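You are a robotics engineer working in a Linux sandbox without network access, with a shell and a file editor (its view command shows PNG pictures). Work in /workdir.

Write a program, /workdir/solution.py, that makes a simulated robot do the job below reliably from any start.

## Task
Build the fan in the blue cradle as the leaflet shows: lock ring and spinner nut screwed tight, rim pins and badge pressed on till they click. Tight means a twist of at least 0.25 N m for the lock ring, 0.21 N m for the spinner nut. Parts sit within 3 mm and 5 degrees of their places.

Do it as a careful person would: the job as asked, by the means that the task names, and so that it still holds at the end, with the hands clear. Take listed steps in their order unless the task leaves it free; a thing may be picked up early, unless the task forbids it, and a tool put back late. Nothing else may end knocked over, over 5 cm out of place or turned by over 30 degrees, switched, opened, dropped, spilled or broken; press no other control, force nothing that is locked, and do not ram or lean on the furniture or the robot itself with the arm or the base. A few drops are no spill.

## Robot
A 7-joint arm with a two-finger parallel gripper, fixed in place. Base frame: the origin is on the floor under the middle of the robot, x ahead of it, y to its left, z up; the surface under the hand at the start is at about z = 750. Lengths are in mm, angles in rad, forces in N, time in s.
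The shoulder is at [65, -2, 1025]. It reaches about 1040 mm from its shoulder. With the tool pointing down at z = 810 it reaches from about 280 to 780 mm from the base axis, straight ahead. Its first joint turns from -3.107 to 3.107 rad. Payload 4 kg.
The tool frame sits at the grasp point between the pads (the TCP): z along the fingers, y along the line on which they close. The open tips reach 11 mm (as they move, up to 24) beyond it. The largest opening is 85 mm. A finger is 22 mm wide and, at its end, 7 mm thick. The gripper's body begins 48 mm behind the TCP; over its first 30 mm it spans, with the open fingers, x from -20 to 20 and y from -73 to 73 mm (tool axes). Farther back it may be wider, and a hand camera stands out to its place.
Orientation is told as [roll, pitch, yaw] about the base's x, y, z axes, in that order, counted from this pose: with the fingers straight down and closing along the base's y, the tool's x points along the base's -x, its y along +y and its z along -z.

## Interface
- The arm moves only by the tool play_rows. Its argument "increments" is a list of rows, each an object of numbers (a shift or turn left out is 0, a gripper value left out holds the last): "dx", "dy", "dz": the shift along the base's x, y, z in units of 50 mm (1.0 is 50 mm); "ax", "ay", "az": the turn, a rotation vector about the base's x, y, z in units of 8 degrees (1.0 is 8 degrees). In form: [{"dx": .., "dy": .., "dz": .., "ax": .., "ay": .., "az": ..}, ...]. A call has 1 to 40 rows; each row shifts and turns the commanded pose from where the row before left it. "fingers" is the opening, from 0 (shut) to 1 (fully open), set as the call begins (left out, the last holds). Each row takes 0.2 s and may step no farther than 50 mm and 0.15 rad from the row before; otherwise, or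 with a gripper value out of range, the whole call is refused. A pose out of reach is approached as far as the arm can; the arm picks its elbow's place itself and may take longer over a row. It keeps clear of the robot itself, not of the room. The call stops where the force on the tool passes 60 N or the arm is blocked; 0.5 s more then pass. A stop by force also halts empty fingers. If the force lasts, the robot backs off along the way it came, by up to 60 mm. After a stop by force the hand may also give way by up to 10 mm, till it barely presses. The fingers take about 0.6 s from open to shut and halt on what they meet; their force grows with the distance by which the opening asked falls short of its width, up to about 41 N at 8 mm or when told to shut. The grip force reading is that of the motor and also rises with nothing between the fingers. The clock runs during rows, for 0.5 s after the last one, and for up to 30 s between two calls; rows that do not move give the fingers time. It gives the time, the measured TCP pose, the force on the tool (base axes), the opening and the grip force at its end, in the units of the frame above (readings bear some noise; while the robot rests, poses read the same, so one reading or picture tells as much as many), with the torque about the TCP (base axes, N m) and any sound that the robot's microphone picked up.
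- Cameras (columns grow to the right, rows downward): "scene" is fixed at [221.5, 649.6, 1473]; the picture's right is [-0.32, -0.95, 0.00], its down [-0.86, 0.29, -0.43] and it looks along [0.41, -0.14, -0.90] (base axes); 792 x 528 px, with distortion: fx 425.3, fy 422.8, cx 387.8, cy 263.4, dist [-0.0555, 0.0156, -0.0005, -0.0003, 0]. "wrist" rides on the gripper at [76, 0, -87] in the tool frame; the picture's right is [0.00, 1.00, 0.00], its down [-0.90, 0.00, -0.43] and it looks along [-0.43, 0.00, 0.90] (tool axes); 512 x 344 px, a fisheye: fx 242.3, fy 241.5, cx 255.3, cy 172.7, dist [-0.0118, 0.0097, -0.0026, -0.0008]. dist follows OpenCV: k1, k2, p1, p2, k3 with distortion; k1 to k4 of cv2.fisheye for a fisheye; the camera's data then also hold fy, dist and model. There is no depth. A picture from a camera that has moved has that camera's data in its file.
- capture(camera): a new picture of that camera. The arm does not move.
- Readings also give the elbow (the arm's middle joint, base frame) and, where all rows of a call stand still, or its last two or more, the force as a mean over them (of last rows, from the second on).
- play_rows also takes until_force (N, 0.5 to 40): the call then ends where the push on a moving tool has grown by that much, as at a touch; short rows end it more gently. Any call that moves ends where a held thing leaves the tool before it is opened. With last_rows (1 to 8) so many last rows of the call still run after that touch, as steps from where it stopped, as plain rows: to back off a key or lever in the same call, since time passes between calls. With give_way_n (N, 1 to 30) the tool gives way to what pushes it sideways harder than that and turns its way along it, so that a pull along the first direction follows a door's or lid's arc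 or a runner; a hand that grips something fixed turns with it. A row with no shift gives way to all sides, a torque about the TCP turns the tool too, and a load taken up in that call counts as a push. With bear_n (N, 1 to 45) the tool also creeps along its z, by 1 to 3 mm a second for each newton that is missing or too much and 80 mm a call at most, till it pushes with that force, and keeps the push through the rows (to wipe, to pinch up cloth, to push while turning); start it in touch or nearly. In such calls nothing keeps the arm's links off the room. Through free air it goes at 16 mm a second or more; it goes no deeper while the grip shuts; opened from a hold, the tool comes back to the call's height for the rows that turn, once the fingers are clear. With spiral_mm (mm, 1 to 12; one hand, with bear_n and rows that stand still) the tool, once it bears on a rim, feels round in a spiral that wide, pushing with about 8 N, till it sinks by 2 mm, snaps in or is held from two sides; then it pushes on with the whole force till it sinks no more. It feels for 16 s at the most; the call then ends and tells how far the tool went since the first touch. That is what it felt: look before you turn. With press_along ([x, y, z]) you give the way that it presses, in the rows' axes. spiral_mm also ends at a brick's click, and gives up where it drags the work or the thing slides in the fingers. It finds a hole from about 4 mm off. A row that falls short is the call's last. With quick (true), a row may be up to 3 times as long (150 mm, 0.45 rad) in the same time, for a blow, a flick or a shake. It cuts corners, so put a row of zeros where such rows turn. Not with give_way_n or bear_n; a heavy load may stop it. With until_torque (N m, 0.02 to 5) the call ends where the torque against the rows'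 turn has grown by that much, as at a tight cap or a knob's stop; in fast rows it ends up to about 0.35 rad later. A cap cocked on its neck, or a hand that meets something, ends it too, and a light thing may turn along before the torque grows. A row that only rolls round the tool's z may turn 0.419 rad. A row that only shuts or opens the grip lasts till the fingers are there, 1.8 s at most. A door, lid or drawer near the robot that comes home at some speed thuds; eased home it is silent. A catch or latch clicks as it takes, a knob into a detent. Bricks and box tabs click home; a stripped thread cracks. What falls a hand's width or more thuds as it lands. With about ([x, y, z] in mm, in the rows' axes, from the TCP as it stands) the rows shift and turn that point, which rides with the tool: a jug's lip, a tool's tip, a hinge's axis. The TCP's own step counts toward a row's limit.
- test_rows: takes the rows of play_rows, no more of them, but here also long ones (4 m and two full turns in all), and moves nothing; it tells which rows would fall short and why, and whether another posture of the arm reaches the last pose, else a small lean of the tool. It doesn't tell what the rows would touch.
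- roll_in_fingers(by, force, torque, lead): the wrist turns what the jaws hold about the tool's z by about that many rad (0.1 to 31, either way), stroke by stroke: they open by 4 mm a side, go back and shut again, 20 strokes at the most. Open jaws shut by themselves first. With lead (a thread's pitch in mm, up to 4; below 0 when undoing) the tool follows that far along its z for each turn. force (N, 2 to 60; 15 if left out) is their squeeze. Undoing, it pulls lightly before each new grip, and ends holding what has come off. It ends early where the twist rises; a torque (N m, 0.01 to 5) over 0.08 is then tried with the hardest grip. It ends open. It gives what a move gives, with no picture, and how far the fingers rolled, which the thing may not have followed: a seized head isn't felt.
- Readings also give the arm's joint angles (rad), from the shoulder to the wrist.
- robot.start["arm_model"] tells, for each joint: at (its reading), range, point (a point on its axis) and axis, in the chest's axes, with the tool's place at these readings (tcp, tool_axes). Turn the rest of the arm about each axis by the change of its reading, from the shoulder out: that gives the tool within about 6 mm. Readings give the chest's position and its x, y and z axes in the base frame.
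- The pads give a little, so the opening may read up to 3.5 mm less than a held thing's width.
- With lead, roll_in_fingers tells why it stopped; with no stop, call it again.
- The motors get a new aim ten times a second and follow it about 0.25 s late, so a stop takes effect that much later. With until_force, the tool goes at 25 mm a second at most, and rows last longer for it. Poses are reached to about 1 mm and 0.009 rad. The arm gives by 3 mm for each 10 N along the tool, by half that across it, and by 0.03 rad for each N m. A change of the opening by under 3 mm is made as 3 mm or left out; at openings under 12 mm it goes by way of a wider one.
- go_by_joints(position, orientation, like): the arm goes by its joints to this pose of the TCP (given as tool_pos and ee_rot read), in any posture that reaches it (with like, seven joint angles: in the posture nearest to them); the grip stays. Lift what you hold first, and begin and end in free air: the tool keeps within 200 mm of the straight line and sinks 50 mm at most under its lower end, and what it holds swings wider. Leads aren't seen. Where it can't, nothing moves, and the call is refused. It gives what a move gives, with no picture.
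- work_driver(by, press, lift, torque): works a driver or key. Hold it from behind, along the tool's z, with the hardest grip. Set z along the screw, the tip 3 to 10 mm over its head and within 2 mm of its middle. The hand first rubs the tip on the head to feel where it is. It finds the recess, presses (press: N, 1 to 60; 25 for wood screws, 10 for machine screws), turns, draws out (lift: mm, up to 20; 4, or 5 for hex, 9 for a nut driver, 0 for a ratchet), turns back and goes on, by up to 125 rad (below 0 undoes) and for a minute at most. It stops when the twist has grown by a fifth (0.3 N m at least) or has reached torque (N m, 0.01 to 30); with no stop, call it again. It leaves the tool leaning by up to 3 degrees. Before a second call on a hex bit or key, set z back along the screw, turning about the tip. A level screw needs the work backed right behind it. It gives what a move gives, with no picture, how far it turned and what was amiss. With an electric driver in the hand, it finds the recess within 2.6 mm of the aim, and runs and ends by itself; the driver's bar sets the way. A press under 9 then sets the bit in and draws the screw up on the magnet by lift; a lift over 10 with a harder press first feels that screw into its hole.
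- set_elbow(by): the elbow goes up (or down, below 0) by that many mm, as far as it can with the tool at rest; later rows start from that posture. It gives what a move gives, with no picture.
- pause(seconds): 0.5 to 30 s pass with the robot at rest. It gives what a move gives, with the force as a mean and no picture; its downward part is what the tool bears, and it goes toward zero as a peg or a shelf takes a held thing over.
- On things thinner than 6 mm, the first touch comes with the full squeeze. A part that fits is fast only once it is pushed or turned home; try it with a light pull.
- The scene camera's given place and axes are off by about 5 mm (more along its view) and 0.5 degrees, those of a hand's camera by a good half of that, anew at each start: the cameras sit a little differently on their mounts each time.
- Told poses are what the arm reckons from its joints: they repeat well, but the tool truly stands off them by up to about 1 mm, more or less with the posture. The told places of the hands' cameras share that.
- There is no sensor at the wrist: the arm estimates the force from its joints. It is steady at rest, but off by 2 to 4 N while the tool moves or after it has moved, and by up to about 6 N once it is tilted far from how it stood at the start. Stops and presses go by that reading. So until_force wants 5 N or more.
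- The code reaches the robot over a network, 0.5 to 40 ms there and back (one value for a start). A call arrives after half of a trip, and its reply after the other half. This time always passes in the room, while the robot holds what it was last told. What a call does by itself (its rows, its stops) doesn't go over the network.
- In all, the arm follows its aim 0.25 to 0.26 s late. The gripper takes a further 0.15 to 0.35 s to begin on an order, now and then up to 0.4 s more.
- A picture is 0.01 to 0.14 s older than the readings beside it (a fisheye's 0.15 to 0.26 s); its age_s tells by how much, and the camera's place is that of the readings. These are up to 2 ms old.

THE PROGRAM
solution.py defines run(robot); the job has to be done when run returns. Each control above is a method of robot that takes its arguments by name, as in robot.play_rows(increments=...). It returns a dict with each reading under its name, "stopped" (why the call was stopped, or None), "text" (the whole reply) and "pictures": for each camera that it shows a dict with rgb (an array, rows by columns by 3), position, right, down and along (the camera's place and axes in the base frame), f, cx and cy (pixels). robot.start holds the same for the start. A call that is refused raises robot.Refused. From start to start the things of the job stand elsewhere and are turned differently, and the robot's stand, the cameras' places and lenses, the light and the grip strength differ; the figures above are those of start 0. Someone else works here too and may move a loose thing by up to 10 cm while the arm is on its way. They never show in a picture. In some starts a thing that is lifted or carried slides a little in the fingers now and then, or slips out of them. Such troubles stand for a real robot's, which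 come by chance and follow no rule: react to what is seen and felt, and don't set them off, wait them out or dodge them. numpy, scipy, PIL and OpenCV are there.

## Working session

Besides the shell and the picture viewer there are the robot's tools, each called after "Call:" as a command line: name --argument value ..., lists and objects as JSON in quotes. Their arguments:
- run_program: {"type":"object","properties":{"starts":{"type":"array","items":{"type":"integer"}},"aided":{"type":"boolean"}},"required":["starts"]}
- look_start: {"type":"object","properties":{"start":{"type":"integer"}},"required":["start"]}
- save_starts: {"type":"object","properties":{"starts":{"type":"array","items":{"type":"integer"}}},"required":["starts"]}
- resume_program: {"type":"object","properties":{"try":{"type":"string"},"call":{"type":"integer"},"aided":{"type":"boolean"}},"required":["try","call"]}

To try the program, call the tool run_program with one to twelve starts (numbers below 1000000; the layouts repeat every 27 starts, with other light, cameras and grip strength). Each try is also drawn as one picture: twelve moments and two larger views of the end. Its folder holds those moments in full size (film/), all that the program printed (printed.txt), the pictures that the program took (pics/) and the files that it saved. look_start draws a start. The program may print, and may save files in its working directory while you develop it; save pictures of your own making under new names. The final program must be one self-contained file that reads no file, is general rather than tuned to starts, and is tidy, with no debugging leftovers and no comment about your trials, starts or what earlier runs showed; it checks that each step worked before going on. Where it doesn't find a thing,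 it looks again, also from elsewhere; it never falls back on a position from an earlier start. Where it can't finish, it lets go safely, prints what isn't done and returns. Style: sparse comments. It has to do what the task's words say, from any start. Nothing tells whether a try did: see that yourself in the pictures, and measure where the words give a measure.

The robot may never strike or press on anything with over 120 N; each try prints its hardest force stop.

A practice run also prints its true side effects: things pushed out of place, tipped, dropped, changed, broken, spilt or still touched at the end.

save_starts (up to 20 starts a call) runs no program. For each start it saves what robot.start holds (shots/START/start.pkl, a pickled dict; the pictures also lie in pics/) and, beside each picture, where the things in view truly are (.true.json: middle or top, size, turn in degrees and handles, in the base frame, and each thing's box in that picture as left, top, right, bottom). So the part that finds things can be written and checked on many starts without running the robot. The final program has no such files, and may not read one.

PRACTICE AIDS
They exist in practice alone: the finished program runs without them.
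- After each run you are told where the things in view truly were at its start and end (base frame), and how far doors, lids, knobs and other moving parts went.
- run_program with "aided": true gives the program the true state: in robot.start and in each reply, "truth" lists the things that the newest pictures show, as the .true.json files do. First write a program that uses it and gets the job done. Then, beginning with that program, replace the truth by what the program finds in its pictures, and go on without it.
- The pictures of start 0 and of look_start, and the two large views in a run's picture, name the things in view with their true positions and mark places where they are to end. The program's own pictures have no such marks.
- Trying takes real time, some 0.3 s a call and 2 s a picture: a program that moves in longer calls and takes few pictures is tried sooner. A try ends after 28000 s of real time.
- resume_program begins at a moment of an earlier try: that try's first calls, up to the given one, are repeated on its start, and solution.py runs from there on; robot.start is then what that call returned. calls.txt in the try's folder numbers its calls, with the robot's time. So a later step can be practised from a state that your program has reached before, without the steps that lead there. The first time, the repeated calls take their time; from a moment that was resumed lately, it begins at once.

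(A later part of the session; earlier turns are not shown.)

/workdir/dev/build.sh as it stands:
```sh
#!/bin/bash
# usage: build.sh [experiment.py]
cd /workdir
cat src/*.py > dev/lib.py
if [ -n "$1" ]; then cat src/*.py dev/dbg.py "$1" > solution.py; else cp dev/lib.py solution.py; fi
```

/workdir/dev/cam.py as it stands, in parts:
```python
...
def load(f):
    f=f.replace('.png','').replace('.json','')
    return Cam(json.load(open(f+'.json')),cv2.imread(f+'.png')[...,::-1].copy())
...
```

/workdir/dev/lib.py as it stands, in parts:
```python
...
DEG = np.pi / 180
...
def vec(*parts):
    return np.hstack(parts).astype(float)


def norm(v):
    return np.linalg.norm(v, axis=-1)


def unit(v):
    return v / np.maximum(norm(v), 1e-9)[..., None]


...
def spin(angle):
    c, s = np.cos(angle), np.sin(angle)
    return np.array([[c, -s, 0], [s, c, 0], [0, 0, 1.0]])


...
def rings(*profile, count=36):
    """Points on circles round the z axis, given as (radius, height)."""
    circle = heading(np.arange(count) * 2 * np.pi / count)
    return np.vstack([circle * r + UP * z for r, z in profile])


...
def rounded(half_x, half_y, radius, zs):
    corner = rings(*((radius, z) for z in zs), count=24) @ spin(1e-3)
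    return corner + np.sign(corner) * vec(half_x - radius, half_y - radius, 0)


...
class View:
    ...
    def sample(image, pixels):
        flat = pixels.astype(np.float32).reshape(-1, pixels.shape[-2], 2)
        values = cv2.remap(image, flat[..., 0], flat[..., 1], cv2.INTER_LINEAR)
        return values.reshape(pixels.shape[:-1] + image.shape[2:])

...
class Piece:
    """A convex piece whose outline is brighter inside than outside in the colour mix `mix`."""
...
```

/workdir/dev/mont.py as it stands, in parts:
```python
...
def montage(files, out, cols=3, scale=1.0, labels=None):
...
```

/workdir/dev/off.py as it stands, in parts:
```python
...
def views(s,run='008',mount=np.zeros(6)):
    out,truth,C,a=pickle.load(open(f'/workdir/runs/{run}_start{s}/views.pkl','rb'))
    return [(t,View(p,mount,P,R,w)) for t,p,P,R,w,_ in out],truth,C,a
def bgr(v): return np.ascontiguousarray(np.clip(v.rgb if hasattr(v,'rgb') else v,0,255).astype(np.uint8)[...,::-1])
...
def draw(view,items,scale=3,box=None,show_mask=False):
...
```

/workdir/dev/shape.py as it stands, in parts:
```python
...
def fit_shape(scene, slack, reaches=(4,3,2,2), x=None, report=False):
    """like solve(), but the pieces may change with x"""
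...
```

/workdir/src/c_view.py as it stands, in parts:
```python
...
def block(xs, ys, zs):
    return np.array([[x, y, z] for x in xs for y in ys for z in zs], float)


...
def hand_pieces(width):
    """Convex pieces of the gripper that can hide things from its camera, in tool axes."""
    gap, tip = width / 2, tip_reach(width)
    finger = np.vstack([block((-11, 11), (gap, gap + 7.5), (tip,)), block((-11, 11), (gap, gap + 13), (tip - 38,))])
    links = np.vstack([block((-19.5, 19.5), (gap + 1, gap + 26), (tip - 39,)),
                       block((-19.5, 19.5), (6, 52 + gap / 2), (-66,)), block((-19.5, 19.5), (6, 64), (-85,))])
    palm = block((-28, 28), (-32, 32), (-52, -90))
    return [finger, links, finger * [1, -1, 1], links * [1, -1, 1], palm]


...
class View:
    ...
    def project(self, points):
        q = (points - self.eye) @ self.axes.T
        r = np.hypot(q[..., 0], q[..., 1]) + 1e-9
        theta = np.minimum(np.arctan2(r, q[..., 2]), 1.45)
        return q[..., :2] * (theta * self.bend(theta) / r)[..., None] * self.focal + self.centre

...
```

View /workdir/view/a.png

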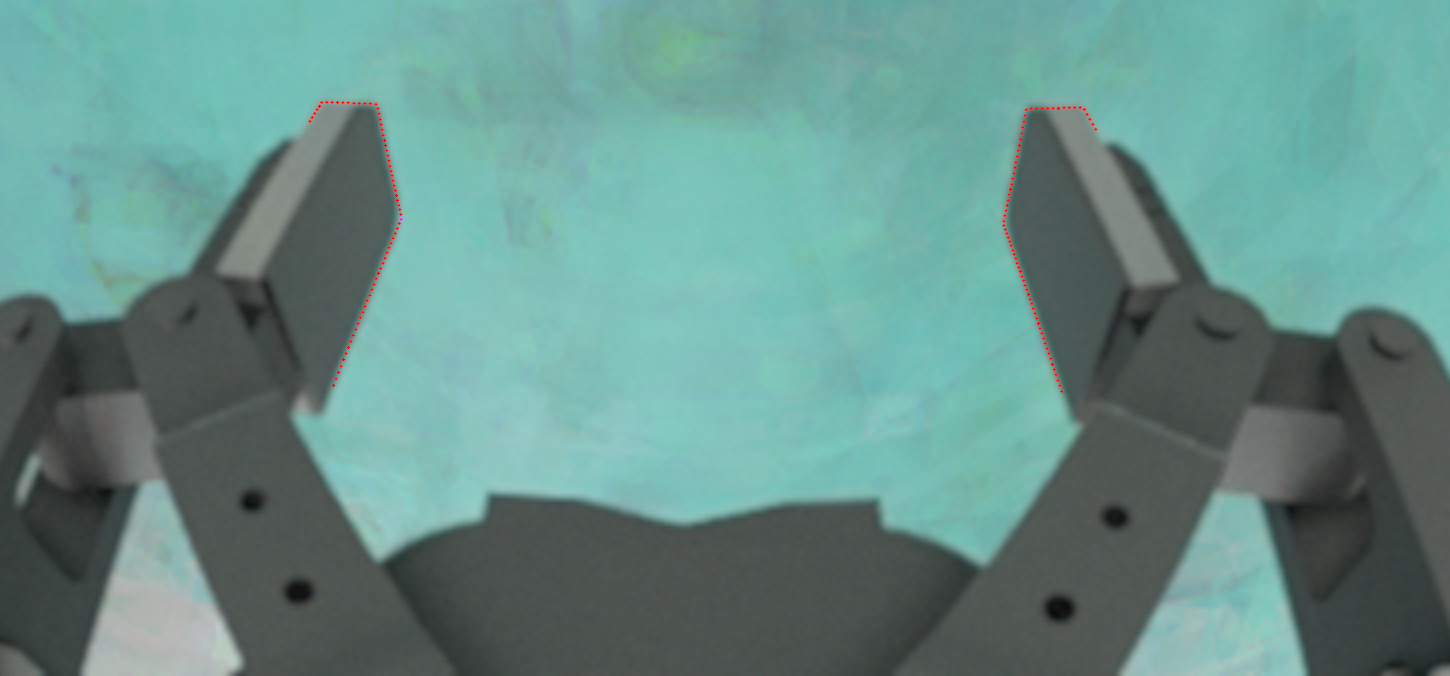

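```bash
cd /workdir && python - <<'EOF'
import re
s=open('src/c_view.py').read()
a=s.index('    finger = np.vstack'); b=s.index('    return [finger, links')
s=s[:a]+'''    finger = np.vstack([block((-11, 9), (gap, gap + 8.5), (tip,)), block((-11, 9), (gap, gap + 14), (tip - 12, tip - 38))])
    links = np.vstack([block((19.5,), (gap + 3, gap + 30), (tip - 44,)), block((-19.5,), (gap - 1,), (tip - 46,)),
                       block((-19.5, 19.5), (6 + gap / 8, 50 + gap / 2), (-66,)), block((-19.5, 19.5), (6, 64), (-85,))])
    palm = np.vstack([block((-20, 20), (-15, 15), (-48,)), block((-20, 20), (-32, 32), (-53, -90))])
'''+s[b:]
open('src/c_view.py','w').write(s)
EOF
dev/build.sh dev/x_collect.py; ls runs/006_start3/*.png | tr '\n' ' '
cat > dev/t5.py <<'EOF'
from shape import *
S9=[0,3,8,10,14,21,25,26]
cal=pickle.load(open('/workdir/dev/cal9.pkl','rb'))
ims=[]
for name,half in (('small impeller',45),('fan motor',45),('lock ring',45),('spinner nut',45),('centre badge',45)):
  for s in S9[:6]:
    vs,truth,_,_=views(s,'009',cal[s][0])
    v=[v for t,v in vs if t==name][0]
    c=vec([t for t in truth if t['name']==name][0]['centre'])
    px=v.project(c)
    ims.append(cv2.resize(cv2.getRectSubPix(np.clip(bgr(v).astype(float)**0.75*4.2,0,255).astype(np.uint8),(2*half+20,2*half+20),tuple(px)),(300,300),interpolation=cv2.INTER_CUBIC))
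montage(ims,'/workdir/view/a.png',6)
vs=views(0,'009',cal[0][0])[0]
montage([draw(v,[],1,show_mask=True) for t,v in vs[10:14]],'/workdir/view/b.png',2)
EOF
python dev/t5.py
```

```text
runs/006_start3/badge_a.png runs/006_start3/badge_b.png runs/006_start3/collar_a.png runs/006_start3/collar_b.png runs/006_start3/cradle_a.png runs/006_start3/cradle_b.png runs/006_start3/cradle_c.png runs/006_start3/fg_a.png runs/006_start3/fg_b.png runs/006_start3/fg_c.png runs/006_start3/film.png runs/006_start3/imp_a.png runs/006_start3/imp_b.png runs/006_start3/motor_a.png runs/006_start3/motor_b.png runs/006_start3/motor_c.png runs/006_start3/motor_top.png runs/006_start3/nut_a.png runs/006_start3/nut_b.png runs/006_start3/pin_a.png runs/006_start3/pin_b.png runs/006_start3/rack_a.png runs/006_start3/rack_b.png runs/006_start3/rg_a.png runs/006_start3/rg_b.png runs/006_start3/rg_c.png runs/006_start3/rg_d.png runs/006_start3/ring_a.png runs/006_start3/ring_b.png 
```

View /workdir/view/a.png

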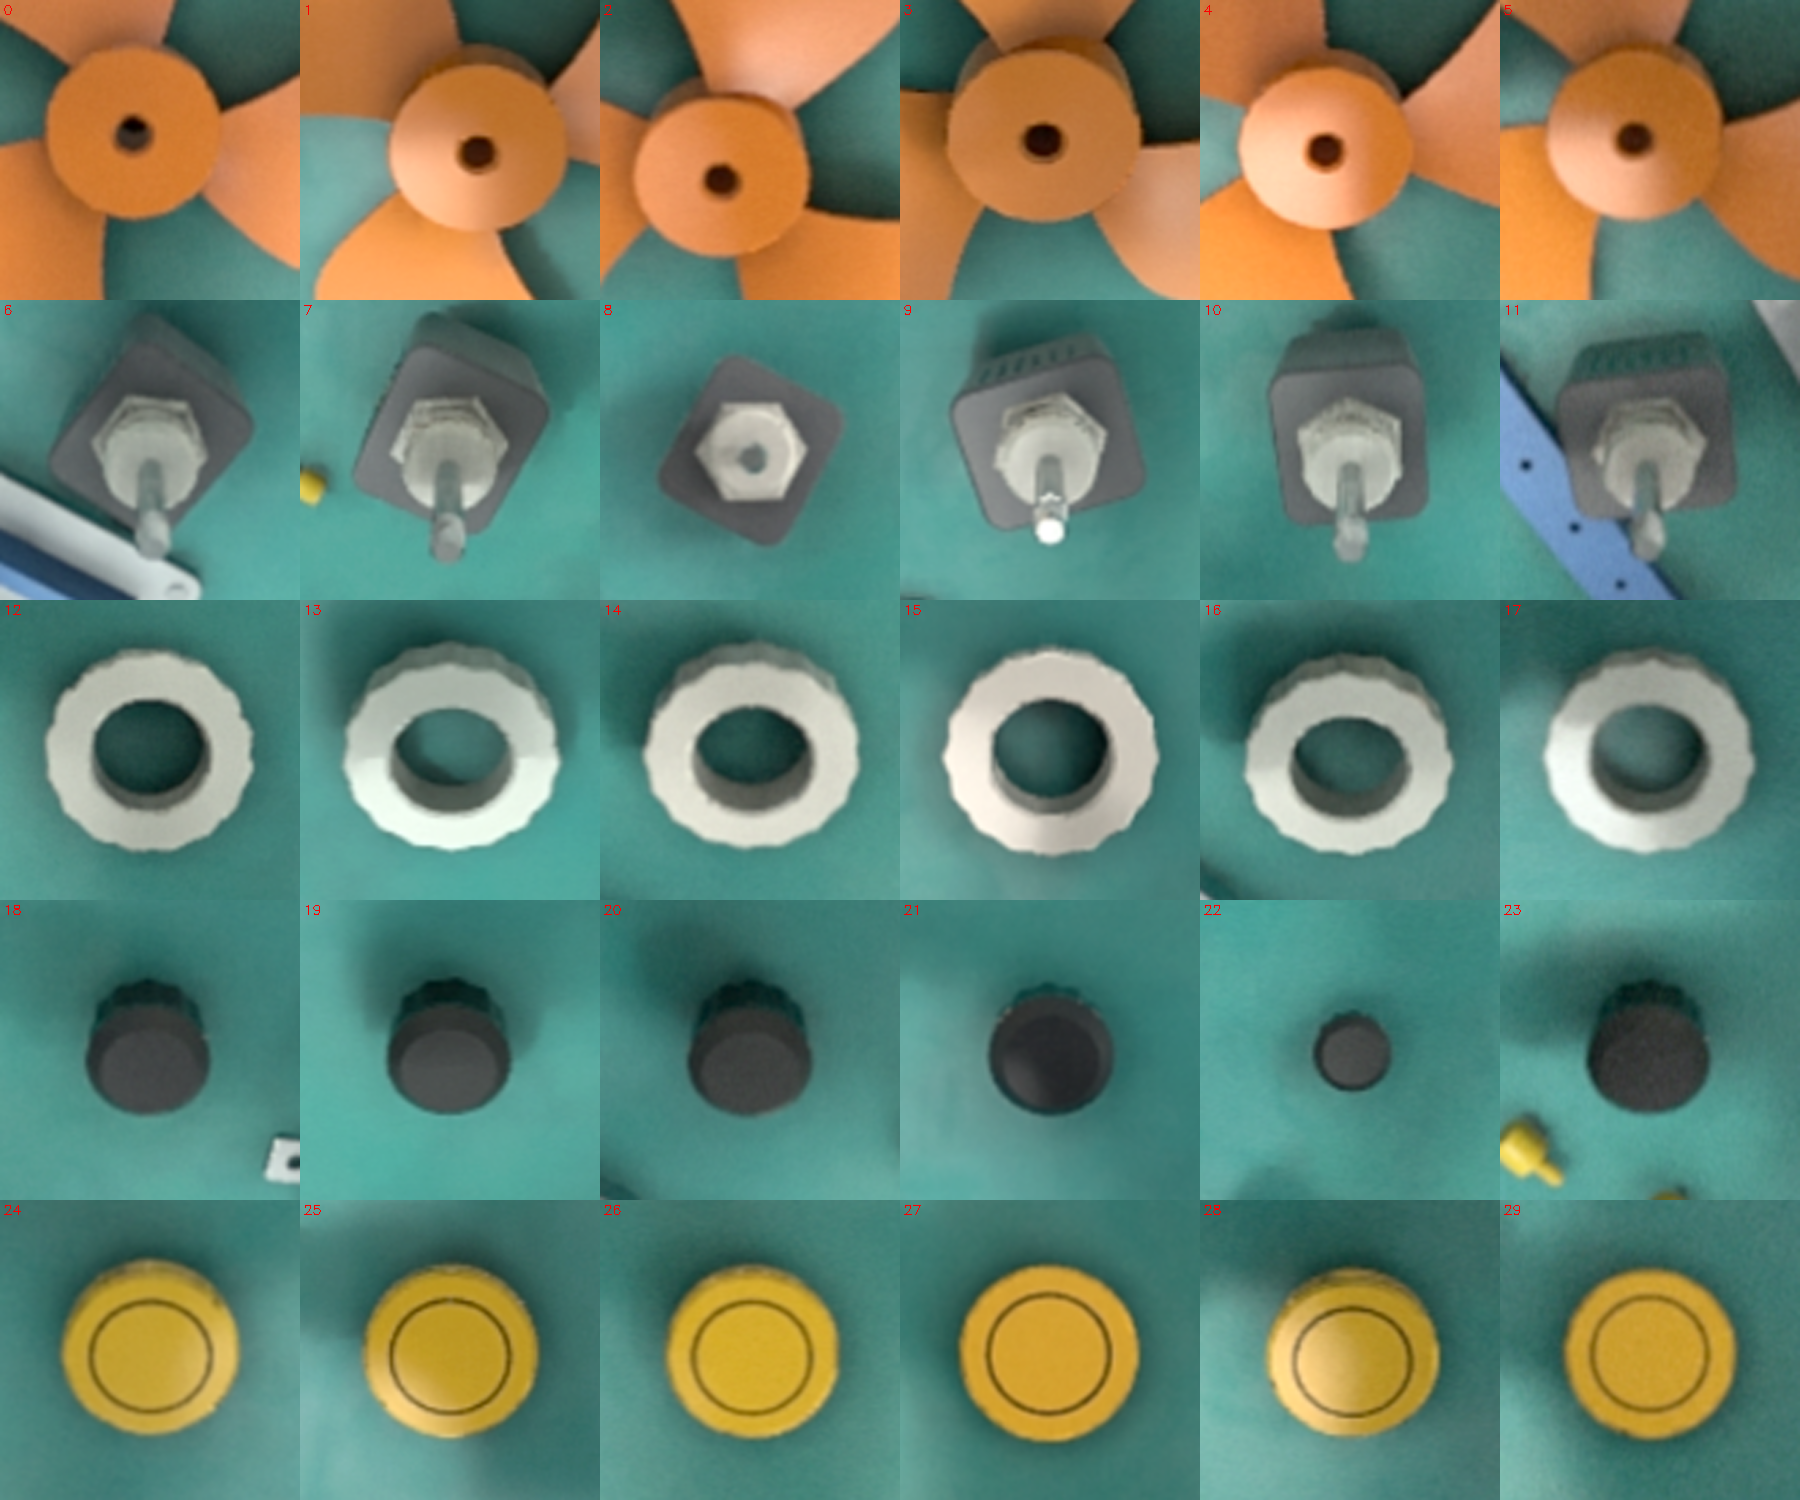

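View /workdir/view/b.png

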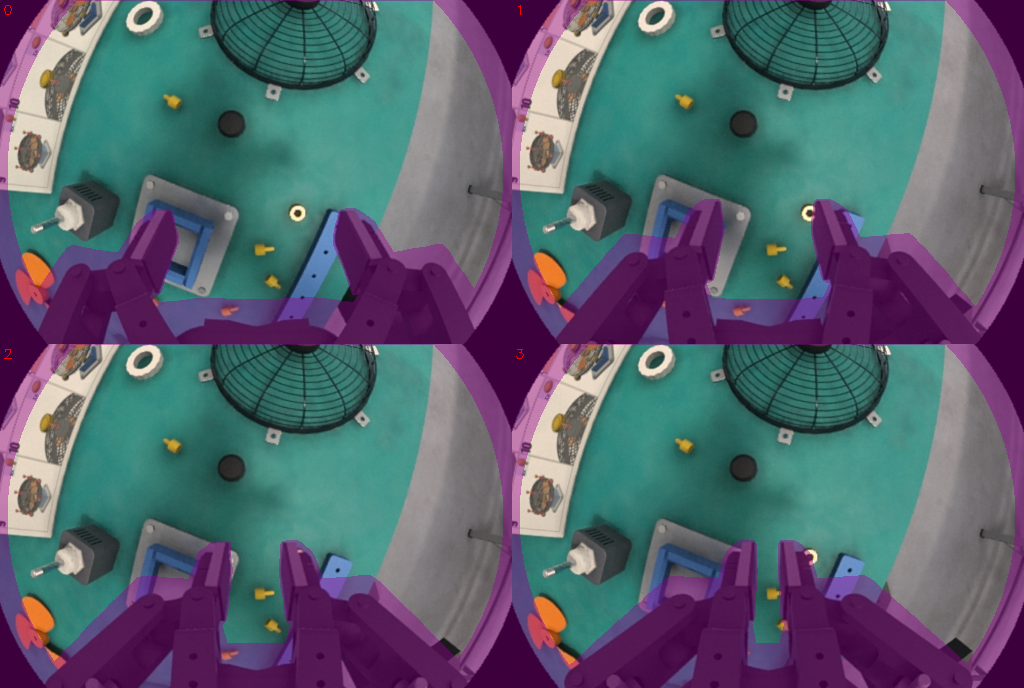

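```bash
cd /workdir && cat > dev/t6.py <<'EOF'
from shape import *
S9=[0,3,8,10,14,21,25,26]
cal=pickle.load(open('/workdir/dev/cal9.pkl','rb'))
D={s:views(s,'009',cal[s][0]) for s in S9}
RED=(1,-0.4,-0.3)
def hexa(r,zs): return rings(*((r,z) for z in zs),count=6)
M={
'lock ring':(lambda d:[Piece(rings((24.5+d[0],0),(24.5+d[0],14+d[1])),(1,-.3,0)),Piece(rings((14+d[2],14+d[1])),(-1,0,0),solid=False)],3),
'shaft collar':(lambda d:[Piece(rings((9+d[0],0),(9+d[0],10+d[1])),(1,0,-.6)),Piece(rings((4+d[2],10+d[1])),(-1,0,0),solid=False)],3),
'spinner nut':(lambda d:[Piece(rings((15+d[0],0),(15+d[0],18+d[1]),(12+d[2],22)),(0.3,-1,-.7))],3),
'centre badge':(lambda d:[Piece(rings((20.5+d[0],0),(20.5+d[0],8+d[1]),(18+d[2],11)),(1,0,-.6)),Piece(rings((13.4+d[3],11+d[4])),(1,.5,0),solid=False),Piece(rings((14.6+d[5],11+d[4])),(-1,-.5,0),solid=False)],6),
'small impeller':(lambda d:[Piece(rings((18+d[0],0),(18+d[0],22)),(1,0,-.3),weight=.5),Piece(rings((4+d[1],22+d[2])),(-1,-.3,0),solid=False,weight=2)],3),
'fan motor':(lambda d:[Piece(rounded(28+d[0],25+d[1],6+d[2],(0,58+d[3])),(0.6,-1,-.5)),Piece(rings((19+d[4],58+d[3]),(19+d[4],62+d[5]),count=6),(1,1,1),solid=False),Piece(rings((14+d[6],62+d[5]),(14+d[6],80+d[7])),(1,1,1),solid=False,weight=.3),Piece(rings((4+d[8],80),(4+d[8],126+d[9])),None)],10),
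}
import sys
ims=[]
for name in sys.argv[1:] or M:
    mk,n=M[name]; X=[]
    for s in S9:
        vs,truth,_,_=D[s]
        t=[t for t in truth if t['name']==name][0]
        p=vec(t['centre'][:2],750); yaw=t['yaw']*DEG
        use=[v for _,v in vs if norm(v.eye-p)<340 and v.sample(v.clear,v.project(vec(t['centre']))[None,None])[0,0]>.9]
        def scene(x): return [(v,mk(x[4:]),p+x[:3],spin(yaw+x[3])) for v in use]
        x,q,m,sd=fit_shape(scene,[3,3,0.01,.05]+[1.5]*n,(4,3,2,2))
        X.append(x); 
        print(name,s,len(use),x[:2],round(x[3]/DEG,1),x[4:],round(q,2),round(m,2))
        if s in S9[:6]:
            v=min(use,key=lambda v:norm(v.eye-p)); ims.append(draw(v,[scene(x)[0][1:]],3,300))
    print('  ==>',np.median(X,0)[4:],np.std(X,0)[4:])
montage(ims,'/workdir/view/a.png',6)
EOF
python dev/t6.py
```

```text
lock ring 0 2 [0.05 0.13] -0.5 [-0.05 -0.17  0.13] 0.93 0.28
lock ring 3 2 [ 0.52 -0.36] -0.3 [-0.18  0.3   0.01] 0.89 0.29
lock ring 8 10 [0.43 0.05] -0.4 [ 0.11 -0.6  -0.01] 0.91 0.21
lock ring 10 3 [-0.14 -0.24] 0.0 [-0.11 -0.23  0.18] 0.86 0.31
lock ring 14 4 [-1.48 -1.24] -1.1 [ 0.02 -0.13  0.11] 0.87 0.38
lock ring 21 5 [-0.25 -0.35] 0.8 [ 0.15 -0.48  0.12] 0.86 0.32
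lock ring 25 1 [-1.71 -1.96] -0.2 [-0.15 -0.07 -0.36] 0.92 0.3
lock ring 26 11 [ 0.12 -0.33] -0.1 [ 0.13 -0.49 -0.02] 0.84 0.22
  ==> [-0.01 -0.2   0.06] [0.12 0.27 0.16]
shaft collar 0 7 [-0.38 -0.71] 0.1 [-0.52 -0.05  0.43] 0.7 0.25
shaft collar 3 7 [ 0.04 -0.28] 0.1 [-0.31 -0.32  0.13] 0.66 0.23
shaft collar 8 3 [0.19 0.23] -0.1 [-0.26 -0.14 -0.16] 0.8 0.14
shaft collar 10 10 [-0.2  -0.07] 0.1 [-0.54 -0.1   0.49] 0.74 0.23
shaft collar 14 10 [-1.34 -0.16] -0.4 [-0.39 -0.42  0.19] 0.8 0.23
shaft collar 21 1 [-0.41 -0.6 ] -0.1 [-0.15 -0.01  0.08] 0.99 0.19
shaft collar 25 7 [-0.49 -1.5 ] 0.3 [-0.57  0.19  0.4 ] 0.79 0.21
shaft collar 26 2 [0.17 0.13] 0.1 [-0.34 -0.16  0.02] 0.88 0.12
  ==> [-0.36 -0.12  0.16] [0.14 0.17 0.21]
spinner nut 0 9 [-0.37  0.27] -0.2 [-0.65  0.65 -0.63] 0.97 0.22
spinner nut 3 2 [0.23 0.36] 0.0 [-0.52  0.63 -0.56] 0.92 0.29
spinner nut 8 9 [-0.21 -0.35] 0.5 [-0.35 -0.26 -0.31] 0.95 0.31
spinner nut 10 2 [ 0.11 -0.28] -0.1 [-0.33  0.06  0.  ] 0.93 0.19
spinner nut 14 2 [-0.87 -0.54] 0.2 [-0.54  0.79  0.  ] 0.98 0.14
spinner nut 21 11 [-0.31  0.1 ] -0.1 [-0.63  0.19 -1.47] 0.96 0.2
spinner nut 25 6 [-1.26 -1.58] -0.1 [-0.69  0.15 -0.44] 0.93 0.23
spinner nut 26 9 [-0.58 -0.12] 0.7 [-0.83  0.31 -1.56] 0.99 0.24
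  ==> [-0.59  0.25 -0.5 ] [0.16 0.33 0.56]
centre badge 0 1 [0.28 0.23] 0.2 [ 0.35  1.72  0.   -0.23  0.3   0.19] 1.0 0.09
centre badge 3 3 [-0.12 -0.37] 0.6 [ 0.26  1.78  0.   -0.23  0.17  0.15] 0.9 0.19
centre badge 8 2 [ 0.29 -0.74] 0.1 [ 0.31  1.92  2.05 -0.28  0.12  0.25] 0.99 0.14
centre badge 10 1 [-0.66 -0.56] 0.0 [ 0.48  0.57  0.   -0.08 -0.48  0.19] 1.0 0.07
centre badge 14 2 [-0.43 -1.23] -0.0 [ 0.3   1.83  2.13 -0.21  0.29  0.22] 0.96 0.15
centre badge 21 1 [-0.36 -0.92] 0.3 [ 0.53  0.06  0.   -0.28  0.02  0.26] 1.0 0.1
centre badge 25 4 [ 0.52 -1.89] -0.7 [ 0.19  2.14  2.18 -0.16  0.2   0.21] 0.88 0.23
centre badge 26 3 [ 0.19 -0.37] -0.9 [ 0.25  1.96  0.   -0.38 -0.02  0.35] 0.99 0.2
  ==> [ 0.3   1.81  0.   -0.23  0.15  0.21] [0.11 0.7  1.03 0.08 0.24 0.06]
small impeller 0 2 [1.03 6.66] 0.1 [ 2.28  0.17 -1.67] 0.57 0.44
small impeller 3 1 [ 4.3  -4.25] 0.1 [ 0.49  0.17 -2.73] 0.46 0.68
small impeller 8 1 [-5.59 -0.19] 0.0 [ 0.63 -0.07 -1.01] 0.24 0.24
small impeller 10 3 [-1.67  3.83] -0.0 [-0.98 -0.22 -0.9 ] 0.24 0.56
small impeller 14 2 [-0.71  4.94] 0.1 [ 0.33 -0.79 -1.86] 0.47 0.53
small impeller 21 2 [-0.61  5.43] 0.1 [ 1.07 -0.28 -0.27] 0.37 0.48
small impeller 25 2 [-6.09 -3.29] 0.1 [ 1.36 -0.88  0.94] 0.45 0.41
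small impeller 26 2 [1.97 0.87] 0.1 [ 1.45  1.88 -0.72] 0.1 1.09
  ==> [ 0.85 -0.14 -0.96] [0.9  0.8  1.03]
fan motor 0 3 [ 0.02 -0.28] -0.7 [-0.65 -1.03 -0.36  2.38 -0.21 -0.15 -0.45 -0.98  0.    0.  ] 0.66 0.23
fan motor 3 7 [0.04 0.73] 0.2 [-0.85 -0.36  0.99  2.19 -0.52  0.28 -0.46 -0.98  0.    0.  ] 0.71 0.31
fan motor 8 2 [-0.51 -0.44] -0.5 [-0.17 -0.43  2.28  1.41 -0.37  1.19 -0.53 -0.8   0.    0.  ] 0.78 0.23
fan motor 10 6 [-0.08  0.46] -0.1 [-0.18 -0.9   1.45  1.74 -0.89  1.09 -0.43 -1.19  0.    0.  ] 0.77 0.18
fan motor 14 1 [-1.21 -0.43] -0.1 [-0.36  0.2   2.03  0.45 -0.68  0.82 -0.52 -0.72  0.    0.  ] 0.67 0.2
fan motor 21 7 [-0.33 -0.31] -0.1 [-0.19 -0.3   2.37  2.17 -0.71  2.    0.15 -2.02  0.    0.  ] 0.62 0.33
fan motor 25 9 [-0.83 -1.35] -0.8 [-0.05 -0.07  2.75  1.72 -0.7   2.26 -0.44 -0.86  0.    0.  ] 0.67 0.29
fan motor 26 2 [-0.33  0.08] -0.4 [-0.35 -0.84  1.54  1.95 -0.58  1.57 -0.37 -0.74  0.    0.  ] 0.65 0.23
  ==> [-0.27 -0.39  1.78  1.84 -0.63  1.14 -0.44 -0.92  0.    0.  ] [0.26 0.4  0.92 0.57 0.2  0.77 0.21 0.4  0.   0.  ]
```

View /workdir/view/a.png

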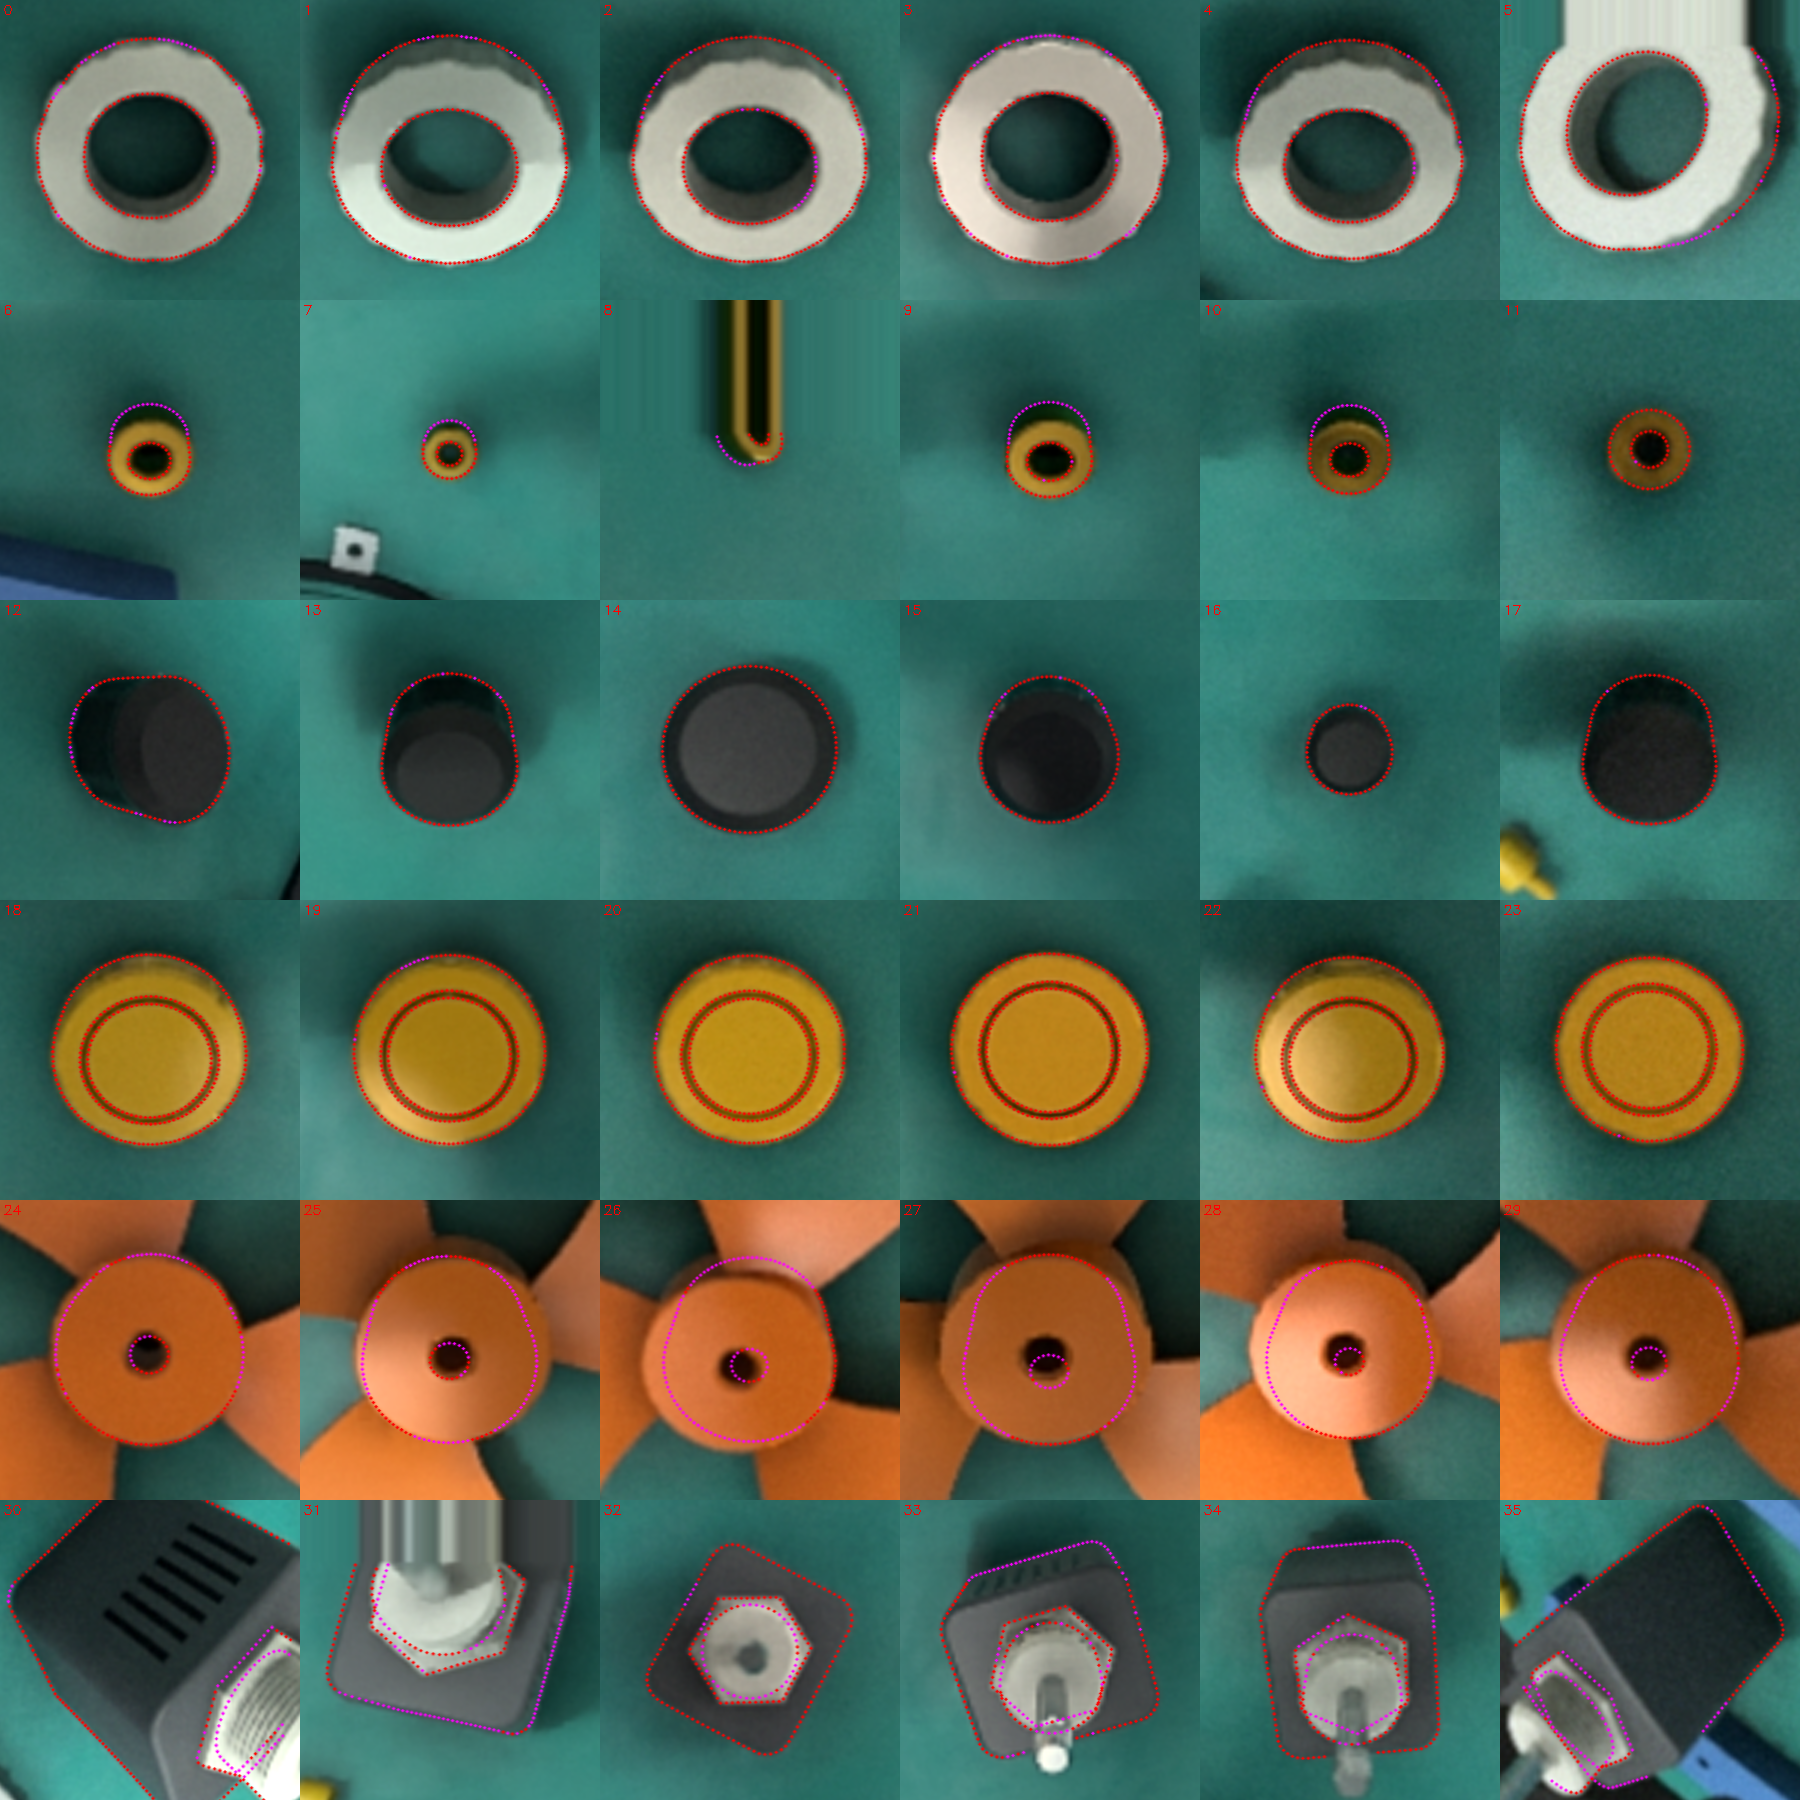

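```bash
cd /workdir && cat > dev/t7.py <<'EOF'
from shape import *
S9=[0,3,8,10,14,21,25,26]
cal=pickle.load(open('/workdir/dev/cal9.pkl','rb'))
ims=[];lab=[]
for s in S9:
    vs,truth,_,_=views(s,'009',cal[s][0])
    t=[t for t in truth if t['name']=='fan motor'][0]
    p=vec(t['centre'][:2],750); R=spin(t['yaw']*DEG)
    for sg in (1,-1):
        g=np.stack(np.meshgrid(np.linspace(-30,30,150),[sg*25],np.linspace(62,0,150),indexing='ij'),-1)[:,0].transpose(1,0,2)@R.T+p
        def sc(v):
            c=g[75,75]; d=v.eye-c
            return (unit(d)@R[:,1]*sg)/norm(d)*v.sample(v.clear,v.project(g)).mean()**4
        v=max([v for _,v in vs],key=sc)
        ims.append(np.clip(v.sample(v.rgb,v.project(g))[...,::-1]*2,0,255).astype(np.uint8)); lab.append(f'{s} {sg}')
montage(ims,'/workdir/view/a.png',8,1,lab)
montage(['/workdir/runs/006_start3/'+n+'.png' for n in ('imp_a','imp_b','rg_b','rg_c','rg_d','fg_b','fg_c','fg_a','rg_a')],'/workdir/view/b.png',3,1.25)
EOF
python dev/t7.py
```

```text
(no output)
```

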